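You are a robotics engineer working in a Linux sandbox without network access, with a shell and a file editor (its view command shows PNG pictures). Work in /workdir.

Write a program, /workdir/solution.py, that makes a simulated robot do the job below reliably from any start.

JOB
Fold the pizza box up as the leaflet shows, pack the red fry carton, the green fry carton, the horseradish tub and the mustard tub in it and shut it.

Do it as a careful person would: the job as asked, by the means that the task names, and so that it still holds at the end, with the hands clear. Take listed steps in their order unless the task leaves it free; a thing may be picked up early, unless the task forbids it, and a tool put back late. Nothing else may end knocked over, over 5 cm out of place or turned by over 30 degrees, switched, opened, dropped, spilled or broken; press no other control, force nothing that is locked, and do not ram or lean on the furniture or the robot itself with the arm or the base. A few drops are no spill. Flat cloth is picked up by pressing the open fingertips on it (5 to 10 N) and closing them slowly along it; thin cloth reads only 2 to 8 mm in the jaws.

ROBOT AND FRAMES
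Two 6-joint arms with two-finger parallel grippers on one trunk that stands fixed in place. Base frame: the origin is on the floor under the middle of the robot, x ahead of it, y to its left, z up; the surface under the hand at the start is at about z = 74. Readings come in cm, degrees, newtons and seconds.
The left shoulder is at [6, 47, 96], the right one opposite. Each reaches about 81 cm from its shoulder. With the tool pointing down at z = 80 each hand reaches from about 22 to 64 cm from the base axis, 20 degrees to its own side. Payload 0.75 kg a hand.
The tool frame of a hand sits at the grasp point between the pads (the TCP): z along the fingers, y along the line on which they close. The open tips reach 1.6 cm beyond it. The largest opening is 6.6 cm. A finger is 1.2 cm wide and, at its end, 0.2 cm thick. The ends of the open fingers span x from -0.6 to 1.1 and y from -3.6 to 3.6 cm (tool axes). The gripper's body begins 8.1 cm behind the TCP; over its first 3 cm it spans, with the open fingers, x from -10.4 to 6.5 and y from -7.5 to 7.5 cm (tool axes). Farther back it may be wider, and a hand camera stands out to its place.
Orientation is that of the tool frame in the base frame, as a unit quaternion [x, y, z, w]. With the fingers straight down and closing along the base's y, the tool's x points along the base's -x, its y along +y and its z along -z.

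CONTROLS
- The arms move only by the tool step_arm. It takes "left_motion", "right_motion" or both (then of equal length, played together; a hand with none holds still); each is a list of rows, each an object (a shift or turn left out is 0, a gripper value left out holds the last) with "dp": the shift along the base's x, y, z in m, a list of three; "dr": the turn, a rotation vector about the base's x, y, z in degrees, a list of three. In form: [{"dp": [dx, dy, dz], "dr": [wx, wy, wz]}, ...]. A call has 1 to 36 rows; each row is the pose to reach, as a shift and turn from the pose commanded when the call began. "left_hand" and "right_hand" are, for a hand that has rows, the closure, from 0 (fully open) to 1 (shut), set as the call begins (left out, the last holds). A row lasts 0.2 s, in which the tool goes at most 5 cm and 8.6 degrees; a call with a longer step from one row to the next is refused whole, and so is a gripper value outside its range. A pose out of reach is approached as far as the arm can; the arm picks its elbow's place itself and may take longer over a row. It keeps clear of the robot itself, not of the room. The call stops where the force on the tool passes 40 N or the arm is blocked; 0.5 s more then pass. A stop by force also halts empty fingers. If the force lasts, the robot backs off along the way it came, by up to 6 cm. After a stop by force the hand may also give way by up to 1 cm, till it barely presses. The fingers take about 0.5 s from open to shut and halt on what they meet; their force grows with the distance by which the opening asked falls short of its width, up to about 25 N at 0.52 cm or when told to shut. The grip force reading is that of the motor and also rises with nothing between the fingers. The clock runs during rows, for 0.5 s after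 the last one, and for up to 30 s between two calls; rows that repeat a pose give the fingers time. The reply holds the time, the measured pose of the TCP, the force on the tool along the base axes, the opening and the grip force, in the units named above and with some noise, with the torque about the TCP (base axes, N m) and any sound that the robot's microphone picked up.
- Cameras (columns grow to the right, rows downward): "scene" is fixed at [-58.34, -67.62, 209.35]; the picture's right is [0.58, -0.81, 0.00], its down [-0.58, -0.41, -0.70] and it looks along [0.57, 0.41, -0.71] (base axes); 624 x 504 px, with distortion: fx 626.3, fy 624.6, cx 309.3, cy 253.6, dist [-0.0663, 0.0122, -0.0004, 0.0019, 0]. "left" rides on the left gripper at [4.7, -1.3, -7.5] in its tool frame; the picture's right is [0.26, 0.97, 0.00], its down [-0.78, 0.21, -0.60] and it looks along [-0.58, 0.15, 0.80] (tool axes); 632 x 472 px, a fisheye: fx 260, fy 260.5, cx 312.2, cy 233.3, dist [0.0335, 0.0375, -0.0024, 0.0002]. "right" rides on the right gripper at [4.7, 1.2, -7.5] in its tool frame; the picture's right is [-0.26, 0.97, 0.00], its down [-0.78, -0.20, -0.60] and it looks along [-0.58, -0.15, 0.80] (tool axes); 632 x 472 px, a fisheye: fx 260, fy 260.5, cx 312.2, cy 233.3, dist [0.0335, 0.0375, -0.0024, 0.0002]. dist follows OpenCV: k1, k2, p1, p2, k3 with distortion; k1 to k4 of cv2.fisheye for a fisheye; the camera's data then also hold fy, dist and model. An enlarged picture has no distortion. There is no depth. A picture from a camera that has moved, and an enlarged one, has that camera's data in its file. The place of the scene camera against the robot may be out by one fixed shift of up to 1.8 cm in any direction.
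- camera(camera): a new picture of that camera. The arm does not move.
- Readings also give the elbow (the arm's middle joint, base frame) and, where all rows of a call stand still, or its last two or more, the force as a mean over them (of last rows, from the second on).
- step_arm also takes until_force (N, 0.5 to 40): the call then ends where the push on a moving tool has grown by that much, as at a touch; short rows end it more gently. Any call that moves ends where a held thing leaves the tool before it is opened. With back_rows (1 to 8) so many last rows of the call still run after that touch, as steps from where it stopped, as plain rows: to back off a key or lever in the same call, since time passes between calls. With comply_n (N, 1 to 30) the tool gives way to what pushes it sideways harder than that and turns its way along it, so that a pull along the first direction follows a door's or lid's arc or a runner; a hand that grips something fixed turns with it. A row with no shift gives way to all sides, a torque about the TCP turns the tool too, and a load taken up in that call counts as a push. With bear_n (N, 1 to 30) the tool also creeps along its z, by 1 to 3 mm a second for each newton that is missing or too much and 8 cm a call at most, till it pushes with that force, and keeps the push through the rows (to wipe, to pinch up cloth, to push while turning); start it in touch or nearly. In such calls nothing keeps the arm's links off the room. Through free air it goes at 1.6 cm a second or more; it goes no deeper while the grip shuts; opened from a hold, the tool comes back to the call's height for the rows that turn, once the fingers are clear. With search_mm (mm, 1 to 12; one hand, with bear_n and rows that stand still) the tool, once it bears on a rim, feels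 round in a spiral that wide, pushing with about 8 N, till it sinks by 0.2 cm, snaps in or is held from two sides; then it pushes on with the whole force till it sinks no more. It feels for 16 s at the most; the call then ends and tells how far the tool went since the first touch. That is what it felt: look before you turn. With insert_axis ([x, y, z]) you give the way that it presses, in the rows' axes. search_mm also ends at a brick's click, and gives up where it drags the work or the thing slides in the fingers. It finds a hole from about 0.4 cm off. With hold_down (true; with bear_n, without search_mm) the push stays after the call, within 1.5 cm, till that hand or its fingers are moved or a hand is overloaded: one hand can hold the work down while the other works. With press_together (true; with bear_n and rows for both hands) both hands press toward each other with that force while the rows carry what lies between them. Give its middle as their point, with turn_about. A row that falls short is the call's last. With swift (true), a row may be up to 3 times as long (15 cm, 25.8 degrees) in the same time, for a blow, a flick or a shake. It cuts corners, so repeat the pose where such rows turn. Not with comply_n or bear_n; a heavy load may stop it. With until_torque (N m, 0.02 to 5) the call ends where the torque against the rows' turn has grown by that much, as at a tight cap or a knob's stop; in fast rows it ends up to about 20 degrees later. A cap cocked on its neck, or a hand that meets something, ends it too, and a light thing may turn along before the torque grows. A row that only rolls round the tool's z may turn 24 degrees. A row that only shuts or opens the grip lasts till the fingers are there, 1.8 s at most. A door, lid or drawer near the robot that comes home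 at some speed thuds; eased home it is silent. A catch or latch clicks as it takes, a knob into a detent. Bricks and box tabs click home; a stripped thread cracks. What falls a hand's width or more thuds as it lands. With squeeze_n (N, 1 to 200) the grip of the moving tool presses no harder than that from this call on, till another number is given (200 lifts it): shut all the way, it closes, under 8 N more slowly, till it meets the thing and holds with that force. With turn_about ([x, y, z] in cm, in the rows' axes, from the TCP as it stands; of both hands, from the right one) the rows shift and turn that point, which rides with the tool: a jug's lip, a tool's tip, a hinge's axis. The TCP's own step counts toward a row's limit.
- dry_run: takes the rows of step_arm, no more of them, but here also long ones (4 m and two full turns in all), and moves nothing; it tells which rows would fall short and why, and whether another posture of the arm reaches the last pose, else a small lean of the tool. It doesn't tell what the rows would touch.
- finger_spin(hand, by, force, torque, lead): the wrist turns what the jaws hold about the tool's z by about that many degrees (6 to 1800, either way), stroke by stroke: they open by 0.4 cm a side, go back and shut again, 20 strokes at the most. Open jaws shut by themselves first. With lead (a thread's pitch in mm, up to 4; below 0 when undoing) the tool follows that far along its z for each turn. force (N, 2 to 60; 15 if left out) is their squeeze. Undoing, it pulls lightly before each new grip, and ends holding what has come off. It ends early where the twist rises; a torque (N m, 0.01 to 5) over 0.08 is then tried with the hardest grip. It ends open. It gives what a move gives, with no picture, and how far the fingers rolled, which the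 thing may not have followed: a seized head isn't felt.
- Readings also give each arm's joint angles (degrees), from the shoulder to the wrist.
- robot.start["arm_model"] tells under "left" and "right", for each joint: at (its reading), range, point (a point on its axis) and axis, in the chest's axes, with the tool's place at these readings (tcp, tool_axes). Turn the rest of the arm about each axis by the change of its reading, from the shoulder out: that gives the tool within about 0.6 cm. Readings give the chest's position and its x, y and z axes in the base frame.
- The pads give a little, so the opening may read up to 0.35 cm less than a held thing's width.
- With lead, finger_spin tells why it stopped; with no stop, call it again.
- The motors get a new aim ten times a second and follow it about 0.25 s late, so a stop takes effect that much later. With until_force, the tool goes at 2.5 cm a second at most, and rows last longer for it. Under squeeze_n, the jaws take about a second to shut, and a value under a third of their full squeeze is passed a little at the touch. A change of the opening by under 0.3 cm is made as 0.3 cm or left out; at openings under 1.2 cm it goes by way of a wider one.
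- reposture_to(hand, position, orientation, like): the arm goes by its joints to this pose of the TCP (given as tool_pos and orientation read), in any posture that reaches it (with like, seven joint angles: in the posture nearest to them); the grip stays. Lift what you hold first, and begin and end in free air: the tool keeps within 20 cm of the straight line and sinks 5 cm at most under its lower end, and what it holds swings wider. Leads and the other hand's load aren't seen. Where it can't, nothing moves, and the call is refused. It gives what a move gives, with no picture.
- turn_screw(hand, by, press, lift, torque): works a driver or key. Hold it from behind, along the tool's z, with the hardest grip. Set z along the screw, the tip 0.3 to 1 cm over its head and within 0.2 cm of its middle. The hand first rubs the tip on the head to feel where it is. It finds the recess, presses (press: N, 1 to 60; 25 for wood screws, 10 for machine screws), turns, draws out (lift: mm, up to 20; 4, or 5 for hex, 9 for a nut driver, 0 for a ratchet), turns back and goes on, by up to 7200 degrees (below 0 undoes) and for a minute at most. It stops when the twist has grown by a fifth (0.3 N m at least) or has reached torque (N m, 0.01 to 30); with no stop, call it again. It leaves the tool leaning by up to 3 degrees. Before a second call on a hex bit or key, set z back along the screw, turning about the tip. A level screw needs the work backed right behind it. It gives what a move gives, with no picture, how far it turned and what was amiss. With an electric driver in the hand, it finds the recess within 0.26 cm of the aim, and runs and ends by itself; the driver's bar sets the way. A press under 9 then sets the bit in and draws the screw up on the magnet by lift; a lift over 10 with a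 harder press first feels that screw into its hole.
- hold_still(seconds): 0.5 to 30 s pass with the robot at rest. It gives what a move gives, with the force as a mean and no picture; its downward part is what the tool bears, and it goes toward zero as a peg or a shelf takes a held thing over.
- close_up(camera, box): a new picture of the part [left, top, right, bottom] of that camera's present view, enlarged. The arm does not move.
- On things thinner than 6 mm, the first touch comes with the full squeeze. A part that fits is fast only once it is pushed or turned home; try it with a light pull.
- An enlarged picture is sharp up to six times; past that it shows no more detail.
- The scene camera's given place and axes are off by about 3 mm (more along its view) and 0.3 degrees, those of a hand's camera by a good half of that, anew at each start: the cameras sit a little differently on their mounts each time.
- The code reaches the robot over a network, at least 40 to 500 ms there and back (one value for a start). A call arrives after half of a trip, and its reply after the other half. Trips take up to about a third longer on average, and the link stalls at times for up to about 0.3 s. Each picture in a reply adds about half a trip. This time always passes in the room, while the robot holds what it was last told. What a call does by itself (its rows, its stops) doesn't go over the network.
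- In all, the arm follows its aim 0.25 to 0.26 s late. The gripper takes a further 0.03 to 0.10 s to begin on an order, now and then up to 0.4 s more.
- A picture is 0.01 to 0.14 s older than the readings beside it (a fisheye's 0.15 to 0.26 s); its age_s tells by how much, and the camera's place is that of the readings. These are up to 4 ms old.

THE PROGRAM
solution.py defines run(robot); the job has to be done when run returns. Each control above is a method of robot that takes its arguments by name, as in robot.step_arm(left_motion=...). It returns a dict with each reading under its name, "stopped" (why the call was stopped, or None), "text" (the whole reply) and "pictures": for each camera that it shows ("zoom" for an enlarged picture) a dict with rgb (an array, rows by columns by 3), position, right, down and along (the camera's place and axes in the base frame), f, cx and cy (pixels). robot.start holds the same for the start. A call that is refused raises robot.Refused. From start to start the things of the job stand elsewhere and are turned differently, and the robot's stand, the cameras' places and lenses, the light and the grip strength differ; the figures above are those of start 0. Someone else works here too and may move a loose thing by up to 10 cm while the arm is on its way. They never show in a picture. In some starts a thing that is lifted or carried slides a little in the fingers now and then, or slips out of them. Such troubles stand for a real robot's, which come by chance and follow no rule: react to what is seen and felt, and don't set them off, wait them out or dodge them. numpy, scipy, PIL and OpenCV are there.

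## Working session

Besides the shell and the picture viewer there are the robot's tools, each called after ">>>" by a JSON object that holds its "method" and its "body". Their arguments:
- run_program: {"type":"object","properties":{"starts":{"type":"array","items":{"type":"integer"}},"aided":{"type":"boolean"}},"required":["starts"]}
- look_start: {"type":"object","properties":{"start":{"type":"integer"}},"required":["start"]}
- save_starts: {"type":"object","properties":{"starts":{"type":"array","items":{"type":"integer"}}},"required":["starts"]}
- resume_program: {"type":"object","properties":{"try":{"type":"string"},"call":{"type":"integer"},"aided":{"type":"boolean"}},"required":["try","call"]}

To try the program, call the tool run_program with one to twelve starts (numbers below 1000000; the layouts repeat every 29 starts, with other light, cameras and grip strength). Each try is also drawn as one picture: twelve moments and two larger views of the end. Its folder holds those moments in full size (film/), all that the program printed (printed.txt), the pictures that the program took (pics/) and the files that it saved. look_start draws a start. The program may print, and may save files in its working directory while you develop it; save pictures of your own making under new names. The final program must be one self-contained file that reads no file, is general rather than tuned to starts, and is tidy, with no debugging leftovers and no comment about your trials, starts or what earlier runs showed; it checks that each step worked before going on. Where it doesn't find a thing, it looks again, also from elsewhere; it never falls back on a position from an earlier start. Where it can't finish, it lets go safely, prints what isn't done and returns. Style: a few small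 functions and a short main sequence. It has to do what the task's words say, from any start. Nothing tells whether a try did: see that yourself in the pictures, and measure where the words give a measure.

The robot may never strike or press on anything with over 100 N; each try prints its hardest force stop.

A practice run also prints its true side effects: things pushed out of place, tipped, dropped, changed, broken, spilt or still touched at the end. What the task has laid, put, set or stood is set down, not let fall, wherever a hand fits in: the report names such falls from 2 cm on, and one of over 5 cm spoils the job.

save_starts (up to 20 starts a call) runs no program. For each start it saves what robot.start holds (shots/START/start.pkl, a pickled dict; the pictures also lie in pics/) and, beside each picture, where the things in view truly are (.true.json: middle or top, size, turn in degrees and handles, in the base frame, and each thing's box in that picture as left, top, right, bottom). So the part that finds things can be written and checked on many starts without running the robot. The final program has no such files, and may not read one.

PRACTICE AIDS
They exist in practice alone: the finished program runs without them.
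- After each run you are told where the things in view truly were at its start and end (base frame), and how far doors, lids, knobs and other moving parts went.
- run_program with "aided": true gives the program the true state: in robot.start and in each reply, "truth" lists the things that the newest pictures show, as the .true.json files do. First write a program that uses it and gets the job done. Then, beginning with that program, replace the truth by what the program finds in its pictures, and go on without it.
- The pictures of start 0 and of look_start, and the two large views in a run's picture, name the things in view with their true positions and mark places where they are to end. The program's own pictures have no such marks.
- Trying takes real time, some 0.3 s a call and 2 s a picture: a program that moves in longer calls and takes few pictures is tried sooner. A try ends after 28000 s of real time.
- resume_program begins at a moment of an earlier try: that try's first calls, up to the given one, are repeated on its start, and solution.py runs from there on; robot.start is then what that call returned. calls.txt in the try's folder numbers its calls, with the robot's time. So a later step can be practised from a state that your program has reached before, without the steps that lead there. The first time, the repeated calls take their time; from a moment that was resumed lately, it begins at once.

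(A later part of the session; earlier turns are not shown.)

View /workdir/my/a.png

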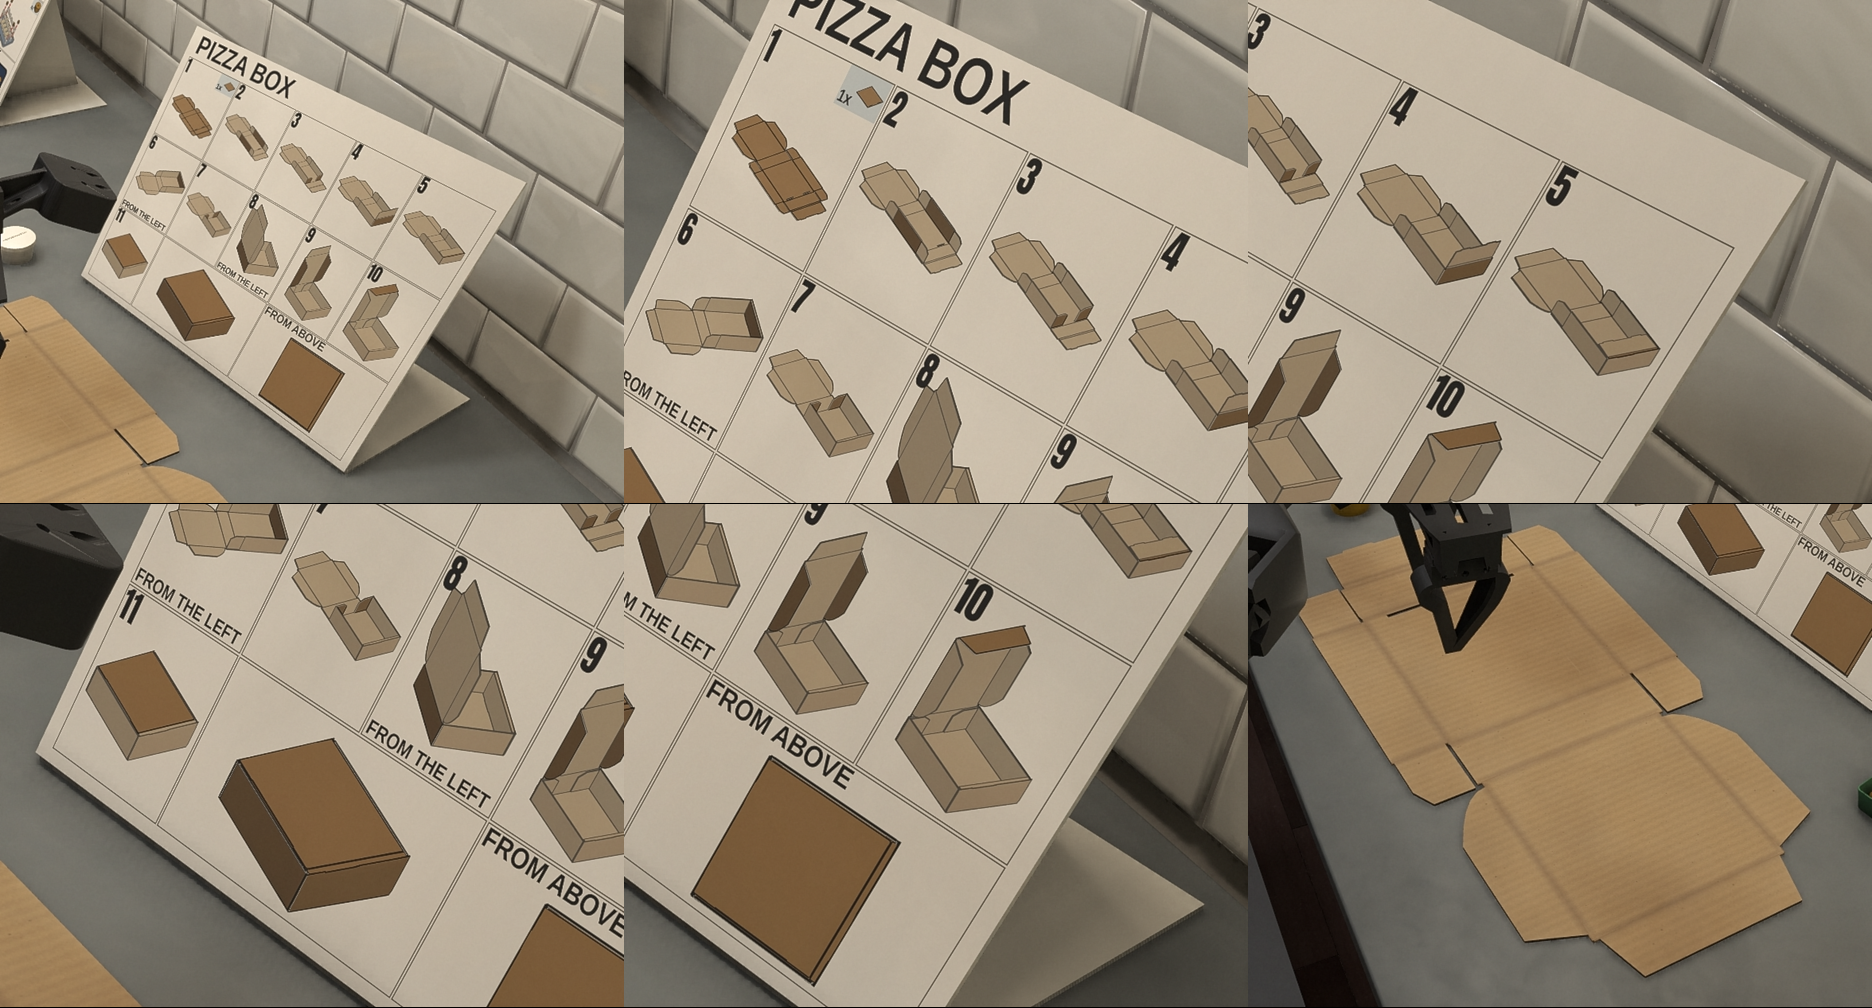

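```bash
cd /workdir; cat > my/geo.py <<'EOF'
import json, glob, numpy as np, collections, os
acc=collections.defaultdict(lambda: collections.defaultdict(list))
for d in sorted(glob.glob('shots/*'),key=lambda s:int(s.split('/')[1])):
    t={}
    for c in ['scene','left','right']:
        for x in json.load(open(f'{d}/pics/000_{c}.true.json'))['things']: t[x['name']]=x
    b=t['pizza box']; 
    o=np.array(t['pizza box inside']['top']); o[2]=74
    # refine yaw
    if 'pizza box lid flap' in t and 'pizza box inner wall' in t:
        v=np.array(t['pizza box lid flap']['pivot'])-np.array(t['pizza box inner wall']['pivot'])
        yaw=np.arctan2(v[1],v[0])-np.pi/2
    else: yaw=np.radians(b['yaw'])
    R=np.array([[np.cos(yaw),-np.sin(yaw),0],[np.sin(yaw),np.cos(yaw),0],[0,0,1]])
    if int(d.split('/')[1])>=20: print(d, b['centre'], b['yaw'], round(np.degrees(yaw),1), [(n[:5],t[n]['centre'][:2],t[n]['yaw']) for n in ['red fry carton','green fry carton','horseradish tub','mustard tub'] if n in t], b['size'])
    for n,x in t.items():
        if 'pizza' not in n: continue
        for k in ['centre','pivot']:
            if k in x: acc[n][k].append(R.T@(np.array(x[k])-o))
        if 'axis' in x: acc[n]['axis'].append(R.T@np.array(x['axis']))
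        if 'handles' in x: acc[n]['h'].append(R.T@(np.array(x['handles'][0])-o))
for n in sorted(acc):
    print(n,{k:(np.round(np.mean(v,0),2).tolist(), round(float(np.std(v,0).max()),2)) for k,v in acc[n].items()})
EOF
python3 my/geo.py
```

```text
Traceback (most recent call last):
  File "/workdir/my/geo.py", line 8, in <module>
    o=np.array(t['pizza box inside']['top']); o[2]=74
               ~^^^^^^^^^^^^^^^^^^^^
KeyError: 'pizza box inside'
```

View /workdir/runs/003_start4/film.png

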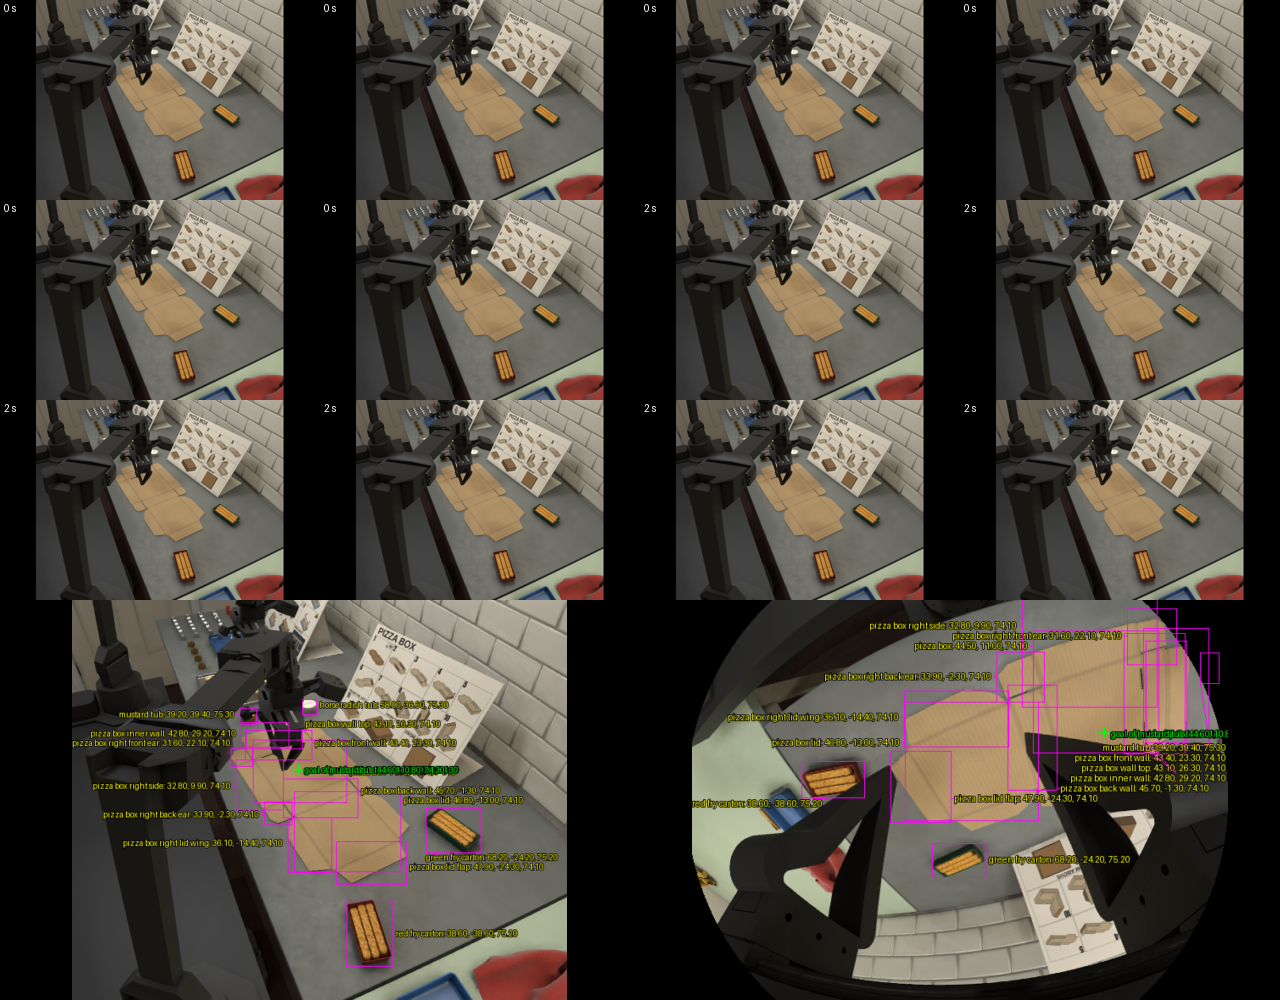

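```bash
cd /workdir; sed -i "s/o=np.array(t\['pizza box inside'\]\['top'\])/o=np.array(b['centre'])/" my/geo.py; sed -i "s/for k in \['centre','pivot'\]/for k in ['centre','pivot','top']/" my/geo.py; python3 my/geo.py
```

```text
shots/20 [44.0, 14.4, 74.1] 145.0 145.0 [('red f', [40.8, -30.6], -1.0), ('green', [73.3, -28.2], -147.0), ('horse', [61.4, 45.5], -95.0), ('musta', [42.6, 40.3], -175.0)] [18.3, 19.3, 0.3]
shots/21 [47.3, 10.6, 74.1] -172.0 -172.0 [('red f', [45.9, -32.2], 116.0), ('green', [74.9, -34.6], 176.0), ('horse', [33.5, 36.8], 165.0), ('musta', [62.8, 39.1], -115.0)] [18.3, 19.3, 0.3]
shots/22 [50.5, -3.0, 74.1] 6.0 6.0 [('red f', [39.4, -33.1], -135.0), ('green', [59.8, -27.6], 72.0), ('horse', [29.2, 39.3], 91.0), ('musta', [65.6, 38.3], 5.0)] [18.3, 19.3, 0.3]
shots/23 [46.6, 18.5, 74.1] -173.0 -173.3 [('red f', [34.1, -27.1], 51.0), ('green', [47.9, -28.5], 21.0), ('horse', [33.5, 40.8], -23.0), ('musta', [42.3, 50.4], 77.0)] [18.3, 19.3, 0.3]
shots/24 [39.2, 9.2, 74.1] 168.0 -192.4 [('red f', [39.9, -34.8], -78.0), ('green', [66.6, -32.6], 164.0), ('horse', [51.6, 45.3], 72.0), ('musta', [32.6, 43.8], -73.0)] [18.3, 19.3, 0.3]
shots/25 [49.3, 20.1, 74.1] 177.0 -183.4 [('red f', [36.4, -27.7], 134.0), ('green', [59.5, -25.7], -178.0), ('horse', [37.5, 51.4], 24.0), ('musta', [55.2, 47.5], -26.0)] [18.3, 19.3, 0.3]
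shots/26 [50.2, 28.3, 74.1] 168.0 -191.7 [('red f', [40.7, -23.5], -37.0), ('green', [60.0, -25.6], -115.0), ('horse', [32.7, 37.6], -126.0), ('musta', [34.3, 54.8], -59.0)] [18.3, 19.3, 0.3]
shots/27 [41.7, 13.2, 74.1] 170.0 -190.4 [('red f', [44.4, -33.1], 76.0), ('green', [64.0, -29.4], -85.0), ('horse', [48.7, 40.4], 138.0), ('musta', [58.0, 46.3], -71.0)] [18.3, 19.3, 0.3]
shots/28 [47.3, 15.4, 74.1] -177.0 -177.3 [('red f', [34.5, -25.9], -176.0), ('green', [63.9, -30.1], -131.0), ('horse', [45.5, 42.0], -28.0), ('musta', [73.0, 40.5], -66.0)] [18.3, 19.3, 0.3]
shots/29 [44.7, 14.6, 74.1] 149.0 149.0 [('red f', [31.7, -28.6], -10.0), ('green', [43.8, -28.6], -162.0), ('horse', [46.6, 41.4], -18.0), ('musta', [34.0, 41.5], -146.0)] [18.3, 19.3, 0.3]
shots/30 [48.9, 13.9, 74.1] 177.0 177.0 [('red f', [39.0, -29.2], 73.0), ('green', [58.0, -34.5], -54.0), ('horse', [42.1, 42.7], 2.0), ('musta', [65.9, 35.0], 125.0)] [18.3, 19.3, 0.3]
shots/31 [43.4, 19.7, 74.1] 178.0 178.0 [('red f', [29.6, -24.0], 162.0), ('green', [55.1, -21.2], 137.0), ('horse', [57.0, 51.5], -121.0), ('musta', [25.1, 50.8], 114.0)] [18.3, 19.3, 0.3]
shots/37 [46.5, 8.8, 74.1] -13.0 -13.0 [('red f', [40.0, -24.6], -35.0), ('green', [67.2, -23.6], 106.0), ('horse', [33.1, 39.0], 18.0), ('musta', [45.7, 54.1], -145.0)] [18.3, 19.3, 0.3]
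shots/58 [44.7, 14.6, 74.1] 149.0 -210.5 [('red f', [31.7, -28.6], -10.0), ('green', [43.8, -28.6], -162.0), ('horse', [46.6, 41.4], -18.0), ('musta', [34.0, 41.5], -146.0)] [18.3, 19.3, 0.3]
shots/66 [46.5, 8.8, 74.1] -13.0 -13.0 [('red f', [40.0, -24.6], -35.0), ('green', [67.2, -23.6], 106.0), ('horse', [33.1, 39.0], 18.0), ('musta', [45.6, 54.1], -145.0)] [18.3, 19.3, 0.3]
pizza box {'centre': ([0.0, 0.0, 0.1], 0.0)}
pizza box back wall {'centre': ([-0.01, 12.33, 0.1], 0.07), 'pivot': ([-0.01, 9.66, 0.1], 0.05), 'axis': ([1.0, 0.0, 0.0], 0.01)}
pizza box front wall {'centre': ([-0.01, -12.33, 0.1], 0.07), 'pivot': ([-0.0, -9.65, 0.1], 0.06), 'axis': ([-1.0, -0.0, 0.0], 0.01)}
pizza box inner wall {'centre': ([-0.01, -18.25, 0.1], 0.07), 'pivot': ([-0.01, -15.64, 0.1], 0.06), 'axis': ([-1.0, 0.0, 0.0], 0.0), 'h': ([-0.02, -20.07, 0.1], 0.07)}
pizza box inside {'top': ([-0.0, 0.18, 0.3], 0.05)}
pizza box left back ear {'centre': ([-11.81, 12.23, 0.1], 0.07), 'pivot': ([-11.88, 9.32, 0.1], 0.05), 'axis': ([1.0, 0.0, 0.0], 0.01), 'h': ([-10.76, 14.52, 0.1], 0.06)}
pizza box left front ear {'centre': ([-11.79, -12.24, 0.1], 0.07), 'pivot': ([-11.87, -9.31, 0.1], 0.06), 'axis': ([-1.0, -0.0, 0.0], 0.01), 'h': ([-10.74, -14.51, 0.1], 0.07)}
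pizza box left lid wing {'centre': ([-10.81, 24.47, 0.1], 0.11), 'pivot': ([-8.73, 24.13, 0.1], 0.11), 'axis': ([-0.0, 1.0, 0.0], 0.01), 'h': ([-12.42, 25.69, 0.1], 0.12)}
pizza box left side {'centre': ([-11.82, -0.01, 0.1], 0.05), 'pivot': ([-9.15, 0.01, 0.1], 0.05), 'axis': ([-0.0, 1.0, 0.0], 0.01)}
pizza box lid {'centre': ([-0.02, 24.12, 0.1], 0.1), 'pivot': ([-0.01, 14.96, 0.1], 0.07), 'axis': ([1.0, 0.0, 0.0], 0.0)}
pizza box lid flap {'centre': ([-0.05, 35.46, 0.1], 0.12), 'pivot': ([-0.05, 33.26, 0.1], 0.1), 'axis': ([1.0, 0.0, 0.0], 0.0), 'h': ([-0.05, 36.95, 0.1], 0.12)}
pizza box right back ear {'centre': ([11.79, 12.27, 0.1], 0.07), 'pivot': ([11.87, 9.33, 0.1], 0.07), 'axis': ([1.0, 0.0, 0.0], 0.01), 'h': ([11.36, 14.53, 0.1], 0.08)}
pizza box right front ear {'centre': ([11.8, -12.25, 0.1], 0.07), 'pivot': ([11.88, -9.32, 0.1], 0.07), 'axis': ([-1.0, -0.0, 0.0], 0.01), 'h': ([11.38, -14.52, 0.1], 0.07)}
pizza box right lid wing {'centre': ([10.77, 24.49, 0.1], 0.12), 'pivot': ([8.67, 24.15, 0.1], 0.11), 'axis': ([0.0, -1.0, 0.0], 0.01), 'h': ([12.37, 25.73, 0.1], 0.13)}
pizza box right side {'centre': ([11.81, 0.01, 0.1], 0.07), 'pivot': ([9.15, 0.01, 0.1], 0.06), 'axis': ([0.0, -1.0, 0.0], 0.01)}
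pizza box wall top {'centre': ([-0.01, -15.31, 0.1], 0.08), 'pivot': ([-0.01, -14.96, 0.1], 0.08), 'axis': ([-1.0, 0.0, 0.0], 0.01)}
```

```bash
cd /workdir; cat > solution.py <<'EOF'
import time, numpy as np
def show(r):
    print({k:v for k,v in r.items() if k not in ('pictures','truth','text')}); print(r['text']); print(list(r.get('pictures',{}).keys()), len(r.get('truth',[])))
def run(robot):
    t=time.time()
    print(robot.start['truth'] if 'truth' in robot.start else None)
    r = robot.step_arm(left_motion=[{"dp":[0,0,-0.02*i]} for i in range(1,6)], left_hand=1.0)
    show(r); print(time.time()-t)
    r = robot.camera(camera="left")
    show(r); print(time.time()-t)
    r = robot.hold_still(seconds=1)
    show(r); print(time.time()-t)
    r = robot.dry_run(left_motion=[{"dp":[0.6,0,-0.1]}])
    show(r); print(time.time()-t)
    r = robot.close_up(camera="scene", box=[230,100,330,230])
    r = robot.step_arm(right_motion=[{"dr":[0,0,-8*i]} for i in range(1,12)], right_hand=0.0)
    r = robot.close_up(camera="scene", box=[230,100,330,230])
    r = robot.step_arm(right_motion=[{"dr":[0,0,-8*i]} for i in range(1,6)], right_hand=1.0)
    r = robot.close_up(camera="scene", box=[230,100,330,230])
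    r = robot.step_arm(right_motion=[{"dr":[0,0,8*i]} for i in range(1,17)], right_hand=1.0)
    r = robot.close_up(camera="scene", box=[230,100,330,230])
    r = robot.camera(camera="right")
    r = robot.close_up(camera="right", box=[230,100,400,260])
    show(r); print(time.time()-t)
EOF
```

```text
(no output)
```

>>> {"method": "run_program", "body": {"starts": [4], "aided": true}}

```text
start 4: the program ran to its end; ended at 16 s after 13 calls; force stops 0; side effects: none; picture: runs/004_start4/film.png
truly, at the start (base frame, cm): pizza box middle [44.5, 11.0, 74.1], turned -175.0 degrees; red fry carton middle [38.6, -38.6, 75.2], turned -13.0 degrees; pizza box inside top [44.6, 10.8, 74.3], turned -175.0 degrees; green fry carton middle [68.2, -24.2, 75.2], turned 16.0 degrees; horseradish tub middle [58.0, 36.6, 75.3], turned 12.0 degrees; mustard tub middle [39.2, 39.4, 75.3], turned -138.0 degrees; pizza box right lid wing middle [36.1, -14.4, 74.1], turned to 0.0 degrees (shut 90.0, open 0.0); pizza box right back ear middle [33.9, -2.3, 74.1], turned to 0.0 degrees (shut 90.0, open 0.0); pizza box right front ear middle [31.6, 22.1, 74.1], turned to -0.0 degrees (shut 90.0, open 0.0); pizza box front wall middle [43.4, 23.3, 74.1], turned to -0.0 degrees (shut 90.0, open 0.0); pizza box lid middle [46.8, -13.0, 74.1], turned to 0.0 degrees (shut 90.0, open 0.0); pizza box wall top middle [43.1, 26.3, 74.1], turned to -0.0 degrees (shut 90.0, open 0.0); pizza box right side middle [32.8, 9.9, 74.1], turned to 0.0 degrees (shut 90.0, open 0.0); pizza box inner wall middle [42.8, 29.2, 74.1], turned to -0.0 degrees (shut 90.0, open 0.0); pizza box back wall middle [45.7, -1.3, 74.1], turned to -0.0 degrees (shut 90.0, open 0.0);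 pizza box lid flap middle [47.9, -24.3, 74.1], turned to 0.0 degrees (shut 90.0, open 0.0)
truly, at the end (base frame, cm): pizza box middle [44.5, 11.0, 74.1], turned -175.0 degrees; red fry carton middle [38.6, -38.6, 75.2], turned -13.0 degrees; pizza box inside top [44.6, 10.8, 74.3], turned -175.0 degrees; green fry carton middle [68.2, -24.2, 75.2], turned 16.0 degrees; horseradish tub middle [58.0, 36.6, 75.3], turned 12.0 degrees; mustard tub middle [39.2, 39.4, 75.3], turned -138.0 degrees; pizza box right front ear middle [31.6, 22.1, 74.1], turned to -0.0 degrees (shut 90.0, open 0.0); pizza box front wall middle [43.4, 23.3, 74.1], turned to -0.0 degrees (shut 90.0, open 0.0); pizza box wall top middle [43.1, 26.3, 74.1], turned to -0.0 degrees (shut 90.0, open 0.0); pizza box right side middle [32.8, 9.9, 74.1], turned to 0.0 degrees (shut 90.0, open 0.0); pizza box inner wall middle [42.8, 29.2, 74.1], turned to -0.0 degrees (shut 90.0, open 0.0); pizza box right lid wing middle [36.1, -14.4, 74.1], turned to 0.0 degrees (shut 90.0, open 0.0); pizza box left front ear middle [55.1, 24.3, 74.1], turned to -0.0 degrees (shut 90.0, open 0.0); pizza box right back ear middle [33.9, -2.3, 74.1], turned to 0.0 degrees (shut 90.0, open 0.0); pizza box left side middle [56.3, 12.1, 74.1], turned to 0.0 degrees (shut 90.0, open 0.0); pizza box back wall middle [45.7, -1.3, 74.1], turned to -0.0 degrees (shut 90.0, open 0.0)
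truly, parts that move: pizza box right lid wing turns from 90 (shut) to 0 (open) degrees: 0 at the start, 0 to 0 on the way, 0 at the end; pizza box right back ear turns from 90 (shut) to 0 (open) degrees: 0 at the start, 0 to 0 on the way, 0 at the end; pizza box right front ear turns from 90 (shut) to 0 (open) degrees: -0 at the start, -0 to -0 on the way, -0 at the end; pizza box front wall turns from 90 (shut) to 0 (open) degrees: -0 at the start, -0 to -0 on the way, -0 at the end; pizza box lid turns from 90 (shut) to 0 (open) degrees: 0 at the start, 0 to 0 on the way, 0 at the end; pizza box wall top turns from 90 (shut) to 0 (open) degrees: -0 at the start, -0 to -0 on the way, -0 at the end; pizza box right side turns from 90 (shut) to 0 (open) degrees: 0 at the start, 0 to 0 on the way, 0 at the end; pizza box inner wall turns from 90 (shut) to 0 (open) degrees: -0 at the start, -0 to -0 on the way, -0 at the end
ght_joint angles: [52.1, 17.3, 0.0, 78.4, 0.0, 85.4, 51.7]
right_elbow: [15.02, -35.49, 122.9]
left joints allow a turn about the tool's z of: [210.0, -130.0]
chest position: [0.01, 0.01, 96.0]
chest axes: [[1.0, 0.0, 0.0], [0.0, 1.0, 0.0], [0.0, 0.0, 1.0]]
[] 16
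1.557786464691162
{'stopped': None, 'taken': ''}
taken
['left'] 16
3.282336711883545
{'stopped': None, 'clock': 3.8, 'left_tool_pos': [36.94, 19.51, 93.15], 'left_orientation': [0.002, 1.0, 0.004, -0.004], 'left_wrist_force': [1.4, -0.5, 4.0], 'left_mean force': [0.91, -0.55, 3.27], 'left_ft_torque': [0.04, 0.12, -0.01], 'left_finger_gap': 0.0, 'left_grasp_force': 25.5, 'left_joint angles': [41.6, 14.8, 0.0, 95.3, 0.0, 70.5, 41.3], 'left_elbow': [16.11, 38.09, 123.51], 'right_tool_pos': [33.14, -12.23, 99.92], 'right_orientation': [-0.003, 1.0, -0.007, -0.005], 'right_wrist_force': [2.2, 4.2, 2.5], 'right_mean force': [2.82, 3.35, 1.64], 'right_ft_torque': [-0.05, 0.08, 0.0], 'right_finger_gap': 6.6, 'right_grasp_force': 0.1, 'right_joint angles': [52.1, 17.3, 0.0, 78.4, 0.0, 85.3, 51.7], 'right_elbow': [15.02, -35.49, 122.9], 'chest position': [0.01, 0.01, 96.0], 'chest axes': [[1.0, 0.0, 0.0], [0.0, 1.0, 0.0], [0.0, 0.0, 1.0]]}
clock: 3.8
left_tool_pos: [36.94, 19.51, 93.15]
left_orientation: [0.002, 1.0, 0.004, -0.004]
left_wrist_force: [1.4, -0.5, 4.0]
left_mean force: [0.91, -0.55, 3.27]
left_ft_torque: [0.04, 0.12, -0.01]
left_finger_gap: 0.0
left_grasp_force: 25.5
left_joint angles: [41.6, 14.8, 0.0, 95.3, 0.0, 70.5, 41.3]
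left_elbow: [16.11, 38.09, 123.51]
right_tool_pos: [33.14, -12.23, 99.92]
right_orientation: [-0.003, 1.0, -0.007, -0.005]
right_wrist_force: [2.2, 4.2, 2.5]
right_mean force: [2.82, 3.35, 1.64]
right_ft_torque: [-0.05, 0.08, 0.0]
right_finger_gap: 6.6
right_grasp_force: 0.1
right_joint angles: [52.1, 17.3, 0.0, 78.4, 0.0, 85.3, 51.7]
right_elbow: [15.02, -35.49, 122.9]
chest position: [0.01, 0.01, 96.0]
chest axes: [[1.0, 0.0, 0.0], [0.0, 1.0, 0.0], [0.0, 0.0, 1.0]]
[] 16
4.912199020385742
{'stopped': None, 'left hand would fall short': 'row 1 (row 1: the arm is stretched; short by 39.4 cm and 0.0 degrees; no clear posture reaches the last pose from here)'}
left hand would fall short: row 1 (row 1: the arm is stretched; short by 39.4 cm and 0.0 degrees; no clear posture reaches the last pose from here)
[] 16
5.358039855957031
{'stopped': None, '3.32 times; it has an f, cx and cy of its own': ''}
3.32 times; it has an f, cx and cy of its own
['zoom'] 16
20.83567190170288
```

```bash
cd /workdir; grep -v "^\[{" runs/004_start4/printed.txt | sed -n 2,24p | cut -c1-200; cat runs/004_start4/calls.txt; cat > my/mont.py <<'EOF'
import sys, glob
from PIL import Image, ImageDraw
def mont(fs,out,cols=3,scale=1.0):
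    ims=[Image.open(f).convert('RGB') for f in fs]
    W=int(max(i.width for i in ims)*scale);H=int(max(i.height for i in ims)*scale)
    rows=(len(ims)+cols-1)//cols
    m=Image.new('RGB',(W*min(cols,len(ims)),H*rows))
    for j,(im,f) in enumerate(zip(ims,fs)):
        im=im.resize((int(im.width*scale),int(im.height*scale)),Image.LANCZOS)
        ImageDraw.Draw(im).text((3,3),f.split('/')[-1],fill=(255,255,0))
        m.paste(im,((j%cols)*W,(j//cols)*H))
    m.save(out)
if __name__=='__main__':
    cols=int(sys.argv[1]);scale=float(sys.argv[2])
    mont(sys.argv[3:],'/workdir/my/a.png',cols,scale)
EOF
ls runs/004_start4/pics; python3 my/mont.py 3 1 $(ls runs/004_start4/pics/*.png | grep -v 000_ | tail -6)
```

```text
clock: 1.7
left_tool_pos: [36.98, 19.49, 93.29]
left_orientation: [0.002, 1.0, 0.004, -0.004]
left_wrist_force: [1.7, -1.4, 2.1]
left_ft_torque: [0.0, 0.13, 0.03]
left_finger_gap: 0.0
left_grasp_force: 25.8
left_joint angles: [41.6, 14.8, 0.0, 95.1, 0.0, 70.7, 41.3]
left_elbow: [16.0, 38.11, 123.5]
right_tool_pos: [33.15, -12.22, 99.93]
right_orientation: [-0.003, 1.0, -0.007, -0.005]
right_wrist_force: [3.6, 3.8, 2.1]
right_ft_torque: [-0.04, 0.09, 0.01]
right_finger_gap: 6.6
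right_grasp_force: 0.0
right_joint angles: [52.1, 17.3, 0.0, 78.4, 0.0, 85.4, 51.7]
right_elbow: [15.02, -35.49, 122.9]
left joints allow a turn about the tool's z of: [210.0, -130.0]
chest position: [0.01, 0.01, 96.0]
chest axes: [[1.0, 0.0, 0.0], [0.0, 1.0, 0.0], [0.0, 0.0, 1.0]]
[] 16
1.557786464691162
{'stopped': None, 'taken': ''}
1 1.7 s step_arm
2 1.9 s camera
3 3.8 s hold_still
4 4.1 s dry_run
5 4.3 s close_up
6 7.5 s step_arm
7 7.8 s close_up
8 9.8 s step_arm
9 10.0 s close_up
10 14.3 s step_arm
11 14.5 s close_up
12 14.9 s camera
13 15.3 s close_up
000_left.json
000_left.png
000_right.json
000_right.png
000_scene.json
000_scene.png
002_left.json
002_left.png
005_zoom.json
005_zoom.png
008_zoom.json
008_zoom.png
010_zoom.json
010_zoom.png
013_zoom.json
013_zoom.png
014_right.json
014_right.png
015_zoom.json
015_zoom.png
```

View /workdir/my/a.png

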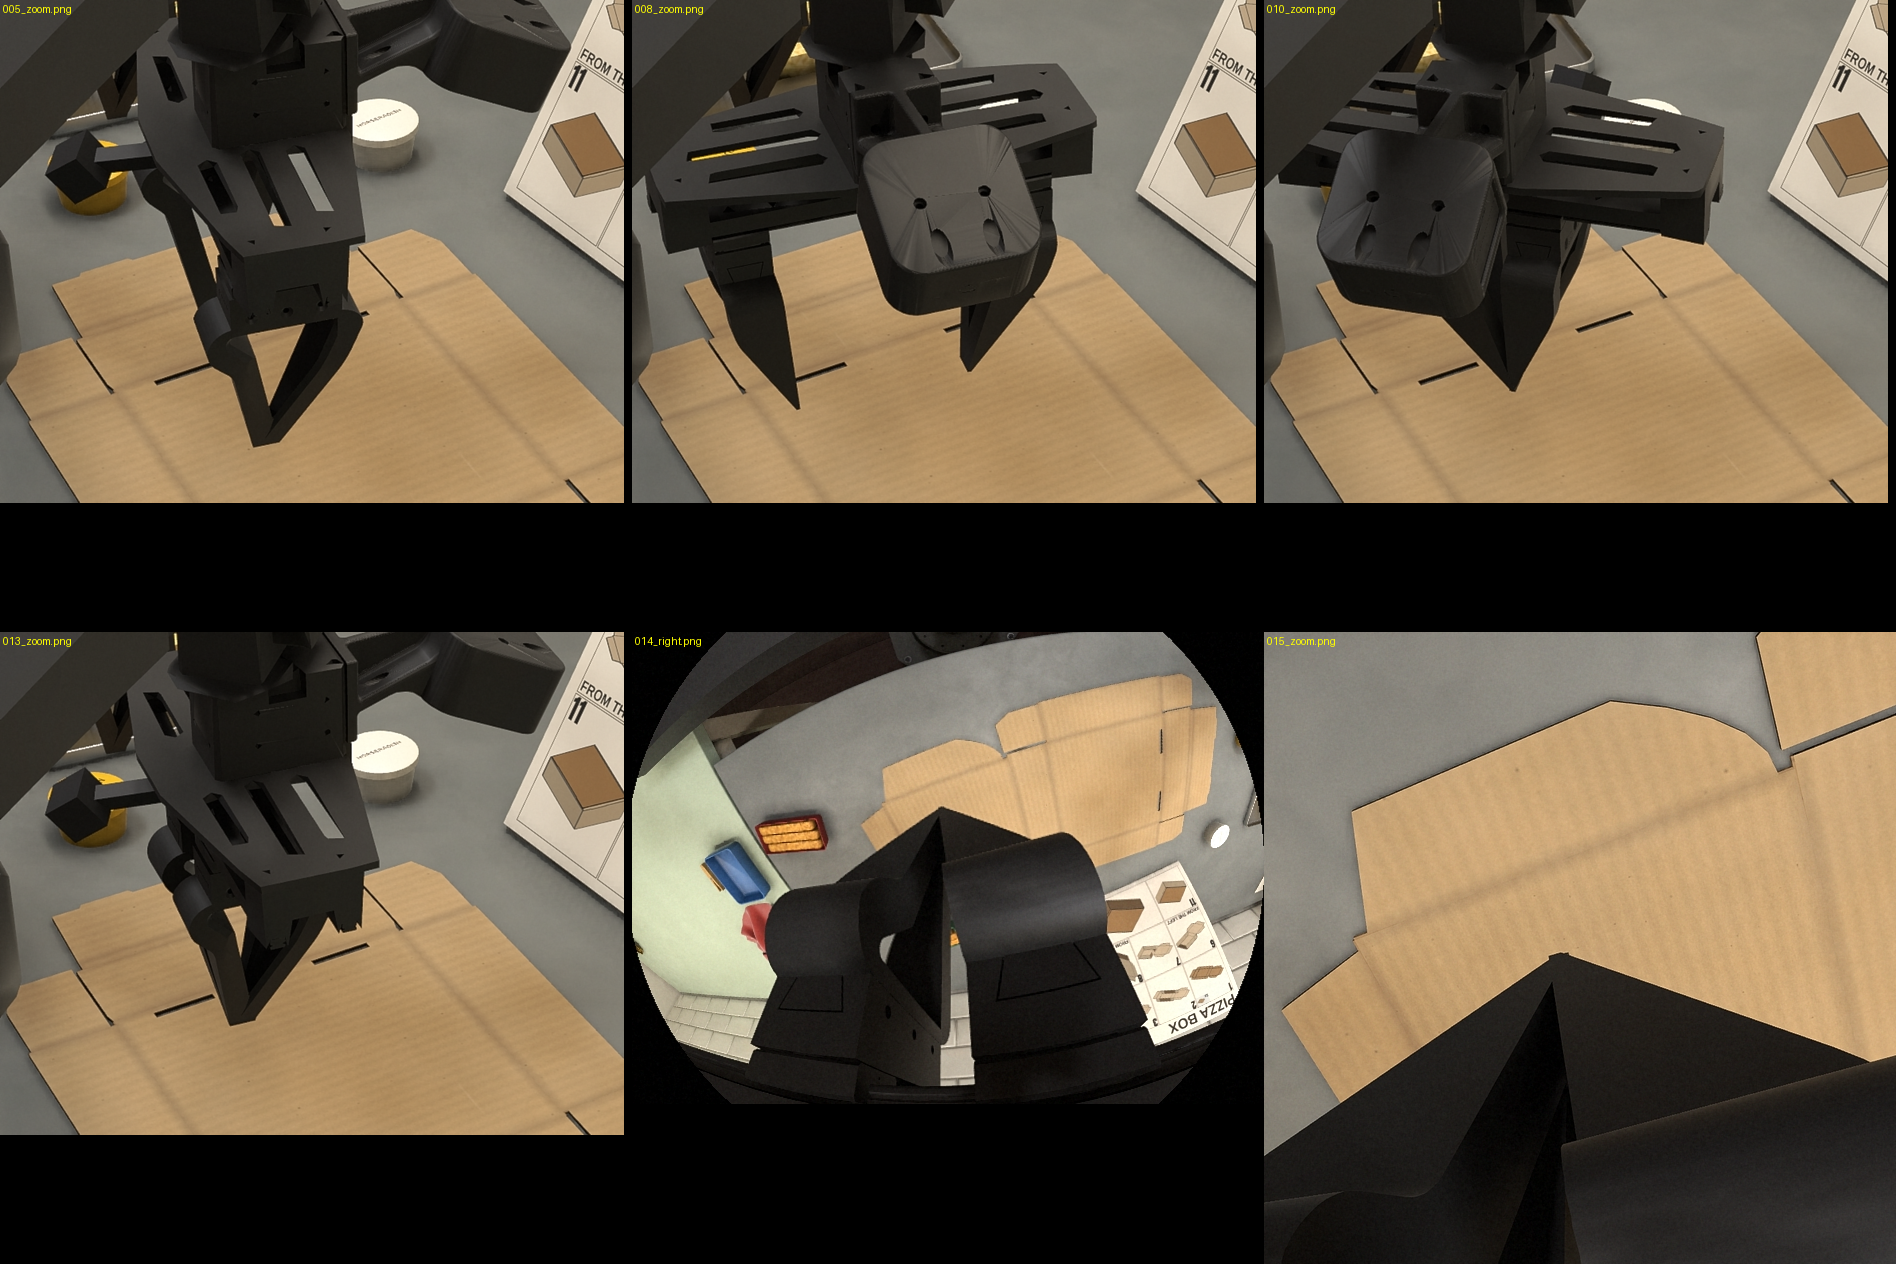

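```bash
cd /workdir; cat > solution.py <<'EOF'
import numpy as np, pickle
def run(robot):
    s=robot.start
    r=robot.step_arm(left_motion=[{"dp":[-0.005*i,0.02*i,0.005*i]} for i in range(1,16)], right_motion=[{"dp":[-0.005*i,-0.02*i,0.005*i]} for i in range(1,16)])
    r=robot.camera(camera='scene')
    b=[t for t in r['truth'] if 'pizza box' in t['name'] and 'box' in t]
    B=np.array([t['box'] for t in b]); box=[B[:,0].min()-15,B[:,1].min()-15,B[:,2].max()+15,B[:,3].max()+15]
    out=[]
    l,t,rr,bb=[int(x) for x in box]
    for bx in ([l,t,rr,bb],[l,t,(l+rr)//2+20,(t+bb)//2+20],[(l+rr)//2-20,t,rr,(t+bb)//2+20],[l,(t+bb)//2-20,(l+rr)//2+20,bb],[(l+rr)//2-20,(t+bb)//2-20,rr,bb]):
        z=robot.close_up(camera='scene',box=bx); out.append(z['pictures']['zoom'])
    pickle.dump((out,r['truth']),open('zooms.pkl','wb'))
EOF
```

```text
(no output)
```

>>> {"method": "run_program", "body": {"starts": [5], "aided": true}}

```text
start 5: the program crashed; ended at 4 s after 2 calls; force stops 0; side effects: none; picture: runs/005_start5/film.png
truly, at the start (base frame, cm): pizza box middle [41.1, 10.1, 74.1], turned -168.0 degrees; red fry carton middle [51.9, -34.3, 75.2], turned -29.0 degrees; pizza box inside top [41.2, 9.9, 74.3], turned -168.0 degrees; green fry carton middle [68.0, -22.2, 75.2], turned 116.0 degrees; horseradish tub middle [34.0, 35.9, 75.3], turned -116.0 degrees; mustard tub middle [47.6, 41.4, 75.3], turned 103.0 degrees; pizza box front wall middle [38.6, 22.1, 74.1], turned to -0.0 degrees (shut 90.0, open 0.0); pizza box wall top middle [38.0, 25.1, 74.1], turned to -0.0 degrees (shut 90.0, open 0.0); pizza box inner wall middle [37.4, 27.9, 74.1], turned to -0.0 degrees (shut 90.0, open 0.0); pizza box left front ear middle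 [50.2, 24.5, 74.1], turned to -0.0 degrees (shut 90.0, open 0.0); pizza box right front ear middle [27.1, 19.6, 74.1], turned to -0.0 degrees (shut 90.0, open 0.0); pizza box right back ear middle [32.1, -4.3, 74.1], turned to 0.0 degrees (shut 90.0, open 0.0); pizza box left side middle [52.7, 12.5, 74.1], turned to 0.0 degrees (shut 90.0, open 0.0); pizza box right lid wing middle [35.6, -16.1, 74.1], turned to 0.0 degrees (shut 90.0, open 0.0); pizza box right side middle [29.6, 7.6, 74.1], turned to 0.0 degrees (shut 90.0, open 0.0); pizza box back wall middle [43.7, -2.0, 74.1], turned to -0.0 degrees (shut 90.0, open 0.0)
truly, at the end (base frame, cm): pizza box middle [41.1, 10.1, 74.1], turned -168.0 degrees; red fry carton middle [51.9, -34.3, 75.2], turned -29.0 degrees; pizza box inside top [41.2, 9.9, 74.3], turned -168.0 degrees; green fry carton middle [68.0, -22.2, 75.2], turned 116.0 degrees; horseradish tub middle [34.0, 35.9, 75.3], turned -116.0 degrees; mustard tub middle [47.6, 41.4, 75.3], turned 103.0 degrees; breaded fry middle [42.3, 56.7, 75.3], turned -93.0 degrees; breaded fry middle [42.3, 61.9, 75.3], turned -89.0 degrees; breaded fry middle [42.3, 67.1, 75.3], turned -92.0 degrees; breaded fry middle [42.3, 72.3, 75.3], turned -88.0 degrees; steel fry tray middle [49.0, 64.5, 74.6], turned -90.0 degrees; breaded fry middle [55.7, 56.7, 75.3], turned -89.0 degrees; breaded fry middle [55.7, 61.9, 75.3], turned -92.0 degrees; breaded fry middle [55.7, 67.1, 75.3], turned -87.0 degrees; pizza box inner wall middle [37.4, 27.9, 74.1], turned to -0.0 degrees (shut 90.0, open 0.0)
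truly, parts that move: pizza box front wall turns from 90 (shut) to 0 (open) degrees: -0 at the start, -0 to -0 on the way, -0 at the end; pizza box wall top turns from 90 (shut) to 0 (open) degrees: -0 at the start, -0 to -0 on the way, -0 at the end; pizza box inner wall turns from 90 (shut) to 0 (open) degrees: -0 at the start, -0 to -0 on the way, -0 at the end; pizza box left front ear turns from 90 (shut) to 0 (open) degrees: -0 at the start, -0 to -0 on the way, -0 at the end; pizza box right front ear turns from 90 (shut) to 0 (open) degrees: -0 at the start, -0 to -0 on the way, -0 at the end; pizza box right back ear turns from 90 (shut) to 0 (open) degrees: 0 at the start, 0 to 0 on the way, 0 at the end; pizza box left side turns from 90 (shut) to 0 (open) degrees: 0 at the start, 0 to 0 on the way, 0 at the end; pizza box right lid wing turns from 90 (shut) to 0 (open) degrees: 0 at the start, 0 to 0 on the way, 0 at the end
Traceback (most recent call last):
  File "solution.py", line 7, in run
    B=np.array([t['box'] for t in b]); box=[B[:,0].min()-15,B[:,1].min()-15,B[:,2].max()+15,B[:,3].max()+15]
                                            ~^^^^^
IndexError: too many indices for array: array is 1-dimensional, but 2 were indexed
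```

```bash
cd /workdir; cat > my/cam.py <<'EOF'
import numpy as np, cv2
def project(pic, P, pose=None):
    """Pixels of the points P (base frame) in a picture."""
    R, t = pose if pose is not None else (np.array([pic['right'], pic['down'], pic['along']]).T, np.array(pic['position']))
    c = (np.asarray(P, float) - t) @ R
    x, y, z = c[..., 0], c[..., 1], c[..., 2]
    k = pic.get('dist')
    if pic.get('model') == 'fisheye':
        r = np.hypot(x, y) + 1e-9
        th = np.arctan2(r, z); t2 = th * th
        s = th * (1 + t2 * (k[0] + t2 * (k[1] + t2 * (k[2] + t2 * k[3])))) / r
        u, v = x * s, y * s
    else:
        z = np.maximum(z, 1e-3)
        u, v = x / z, y / z
        if k is not None:
            r2 = u * u + v * v
            s = 1 + r2 * (k[0] + r2 * (k[1] + r2 * k[4]))
            u, v = (u * s + 2 * k[2] * u * v + k[3] * (r2 + 2 * u * u), v * s + k[2] * (r2 + 2 * v * v) + 2 * k[3] * u * v)
    return np.stack([pic['cx'] + pic['f'] * u, pic['cy'] + pic.get('fy', pic['f']) * v], -1)
EOF
cat my/cam.py > solution.py; cat >> solution.py <<'EOF'
import pickle
def run(robot):
    s=robot.start
    print(s['truth'][:8])
    b=[t for t in s['truth'] if t['name']=='pizza box'][0]
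    r=robot.step_arm(left_motion=[{"dp":[-0.005*i,0.02*i,0.005*i]} for i in range(1,16)], right_motion=[{"dp":[-0.005*i,-0.02*i,0.005*i]} for i in range(1,16)])
    a=np.radians(b['yaw']); R=np.array([[np.cos(a),-np.sin(a),0],[np.sin(a),np.cos(a),0],[0,0,1]])
    out=[]
    for (x0,x1,y0,y1) in [(-17,17,-24,40),(-17,2,-24,-5),(-2,17,-24,-5),(-17,2,5,25),(-2,17,5,25),(-17,2,20,40),(-2,17,20,40)]:
        P=np.array([[x0,y0,0],[x0,y1,0],[x1,y0,0],[x1,y1,0]])@R.T+b['centre']
        uv=project(s['pictures']['scene'],P)
        z=robot.close_up(camera='scene',box=[int(v) for v in np.r_[uv.min(0),uv.max(0)]]); out.append(z['pictures']['zoom'])
    pickle.dump((out,b),open('zooms.pkl','wb'))
EOF
```

```text
(no output)
```

>>> {"method": "run_program", "body": {"starts": [4], "aided": true}}

```text
start 4: the program ran to its end; ended at 7 s after 8 calls; force stops 0; side effects: none; picture: runs/006_start4/film.png
truly, at the start (base frame, cm): pizza box middle [44.5, 11.0, 74.1], turned -175.0 degrees; red fry carton middle [38.6, -38.6, 75.2], turned -13.0 degrees; pizza box inside top [44.6, 10.8, 74.3], turned -175.0 degrees; green fry carton middle [68.2, -24.2, 75.2], turned 16.0 degrees; horseradish tub middle [58.0, 36.6, 75.3], turned 12.0 degrees; mustard tub middle [39.2, 39.4, 75.3], turned -138.0 degrees; pizza box right lid wing middle [36.1, -14.4, 74.1], turned to 0.0 degrees (shut 90.0, open 0.0); pizza box right back ear middle [33.9, -2.3, 74.1], turned to 0.0 degrees (shut 90.0, open 0.0); pizza box right front ear middle [31.6, 22.1, 74.1], turned to -0.0 degrees (shut 90.0, open 0.0); pizza box front wall middle [43.4, 23.3, 74.1], turned to -0.0 degrees (shut 90.0, open 0.0); pizza box lid middle [46.8, -13.0, 74.1], turned to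 0.0 degrees (shut 90.0, open 0.0); pizza box wall top middle [43.1, 26.3, 74.1], turned to -0.0 degrees (shut 90.0, open 0.0); pizza box right side middle [32.8, 9.9, 74.1], turned to 0.0 degrees (shut 90.0, open 0.0); pizza box inner wall middle [42.8, 29.2, 74.1], turned to -0.0 degrees (shut 90.0, open 0.0); pizza box back wall middle [45.7, -1.3, 74.1], turned to -0.0 degrees (shut 90.0, open 0.0); pizza box lid flap middle [47.9, -24.3, 74.1], turned to 0.0 degrees (shut 90.0, open 0.0)
truly, at the end (base frame, cm): pizza box middle [44.5, 11.0, 74.1], turned -175.0 degrees; red fry carton middle [38.6, -38.6, 75.2], turned -13.0 degrees; pizza box inside top [44.6, 10.8, 74.3], turned -175.0 degrees; green fry carton middle [68.2, -24.2, 75.2], turned 16.0 degrees; horseradish tub middle [58.0, 36.6, 75.3], turned 12.0 degrees; mustard tub middle [39.2, 39.4, 75.3], turned -138.0 degrees; breaded fry middle [37.3, 51.7, 75.3], turned -93.0 degrees; breaded fry middle [37.3, 56.9, 75.3], turned -89.0 degrees; breaded fry middle [37.3, 62.1, 75.3], turned -92.0 degrees; blue peg tin middle [42.0, -56.0, 75.5], turned -90.0 degrees; breaded fry middle [37.3, 67.3, 75.3], turned -88.0 degrees; steel fry tray middle [44.0, 59.5, 74.6], turned -90.0 degrees; breaded fry middle [50.7, 51.7, 75.3], turned -89.0 degrees; breaded fry middle [50.7, 56.9, 75.3], turned -92.0 degrees; breaded fry middle [50.7, 62.1, 75.3], turned -87.0 degrees; pizza box inner wall middle [42.8, 29.2, 74.1], turned to -0.0 degrees (shut 90.0, open 0.0)
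truly, parts that move: pizza box right lid wing turns from 90 (shut) to 0 (open) degrees: 0 at the start, 0 to 0 on the way, 0 at the end; pizza box right back ear turns from 90 (shut) to 0 (open) degrees: 0 at the start, 0 to 0 on the way, 0 at the end; pizza box right front ear turns from 90 (shut) to 0 (open) degrees: -0 at the start, -0 to -0 on the way, -0 at the end; pizza box front wall turns from 90 (shut) to 0 (open) degrees: -0 at the start, -0 to -0 on the way, -0 at the end; pizza box lid turns from 90 (shut) to 0 (open) degrees: 0 at the start, 0 to 0 on the way, 0 at the end; pizza box wall top turns from 90 (shut) to 0 (open) degrees: -0 at the start, -0 to -0 on the way, -0 at the end; pizza box right side turns from 90 (shut) to 0 (open) degrees: 0 at the start, 0 to 0 on the way, 0 at the end; pizza box inner wall turns from 90 (shut) to 0 (open) degrees: -0 at the start, -0 to -0 on the way, -0 at the end
[{'name': 'pizza box', 'centre': [44.5, 11.0, 74.1], 'size': [18.3, 19.3, 0.3], 'yaw': -175.0, 'tilt': 0, 'foot_top_z': [74.0, 74.3]}, {'name': 'red fry carton', 'centre': [38.6, -38.6, 75.2], 'size': [5.4, 11.8, 2.4], 'yaw': -13.0, 'tilt': 0, 'foot_top_z': [74.0, 76.4]}, {'name': 'pizza box inside', 'top': [44.6, 10.8, 74.3], 'size': [15.6, 15.6], 'yaw': -175.0}, {'name': 'green fry carton', 'centre': [68.2, -24.2, 75.2], 'size': [5.4, 11.8, 2.4], 'yaw': 16.0, 'tilt': 0, 'foot_top_z': [74.0, 76.4]}, {'name': 'horseradish tub', 'centre': [58.0, 36.6, 75.3], 'size': [5.1, 5.1, 2.7], 'yaw': 12.0, 'tilt': 0, 'foot_top_z': [74.0, 76.7]}, {'name': 'mustard tub', 'centre': [39.2, 39.4, 75.3], 'size': [5.1, 5.1, 2.7], 'yaw': -138.0, 'tilt': 0, 'foot_top_z': [74.0, 76.7]}, {'name': 'pizza box right lid wing', 'centre': [36.1, -14.4, 74.1], 'handles': [[34.6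, -15.8, 74.1]], 'moves': 'turns', 'axis': [-0.09, 1.0, 0.0], 'pivot': [38.2, -13.8, 74.1], 'now': 0.0, 'shut_open': [90.0, 0.0]}, {'name': 'pizza box right back ear', 'centre': [33.9, -2.3, 74.1], 'handles': [[34.6, -4.5, 74.1]], 'moves': 'turns', 'axis': [-1.0, -0.09, 0.0], 'pivot': [33.6, 0.6, 74.1], 'now': 0.0, 'shut_open': [90.0, 0.0]}]
```

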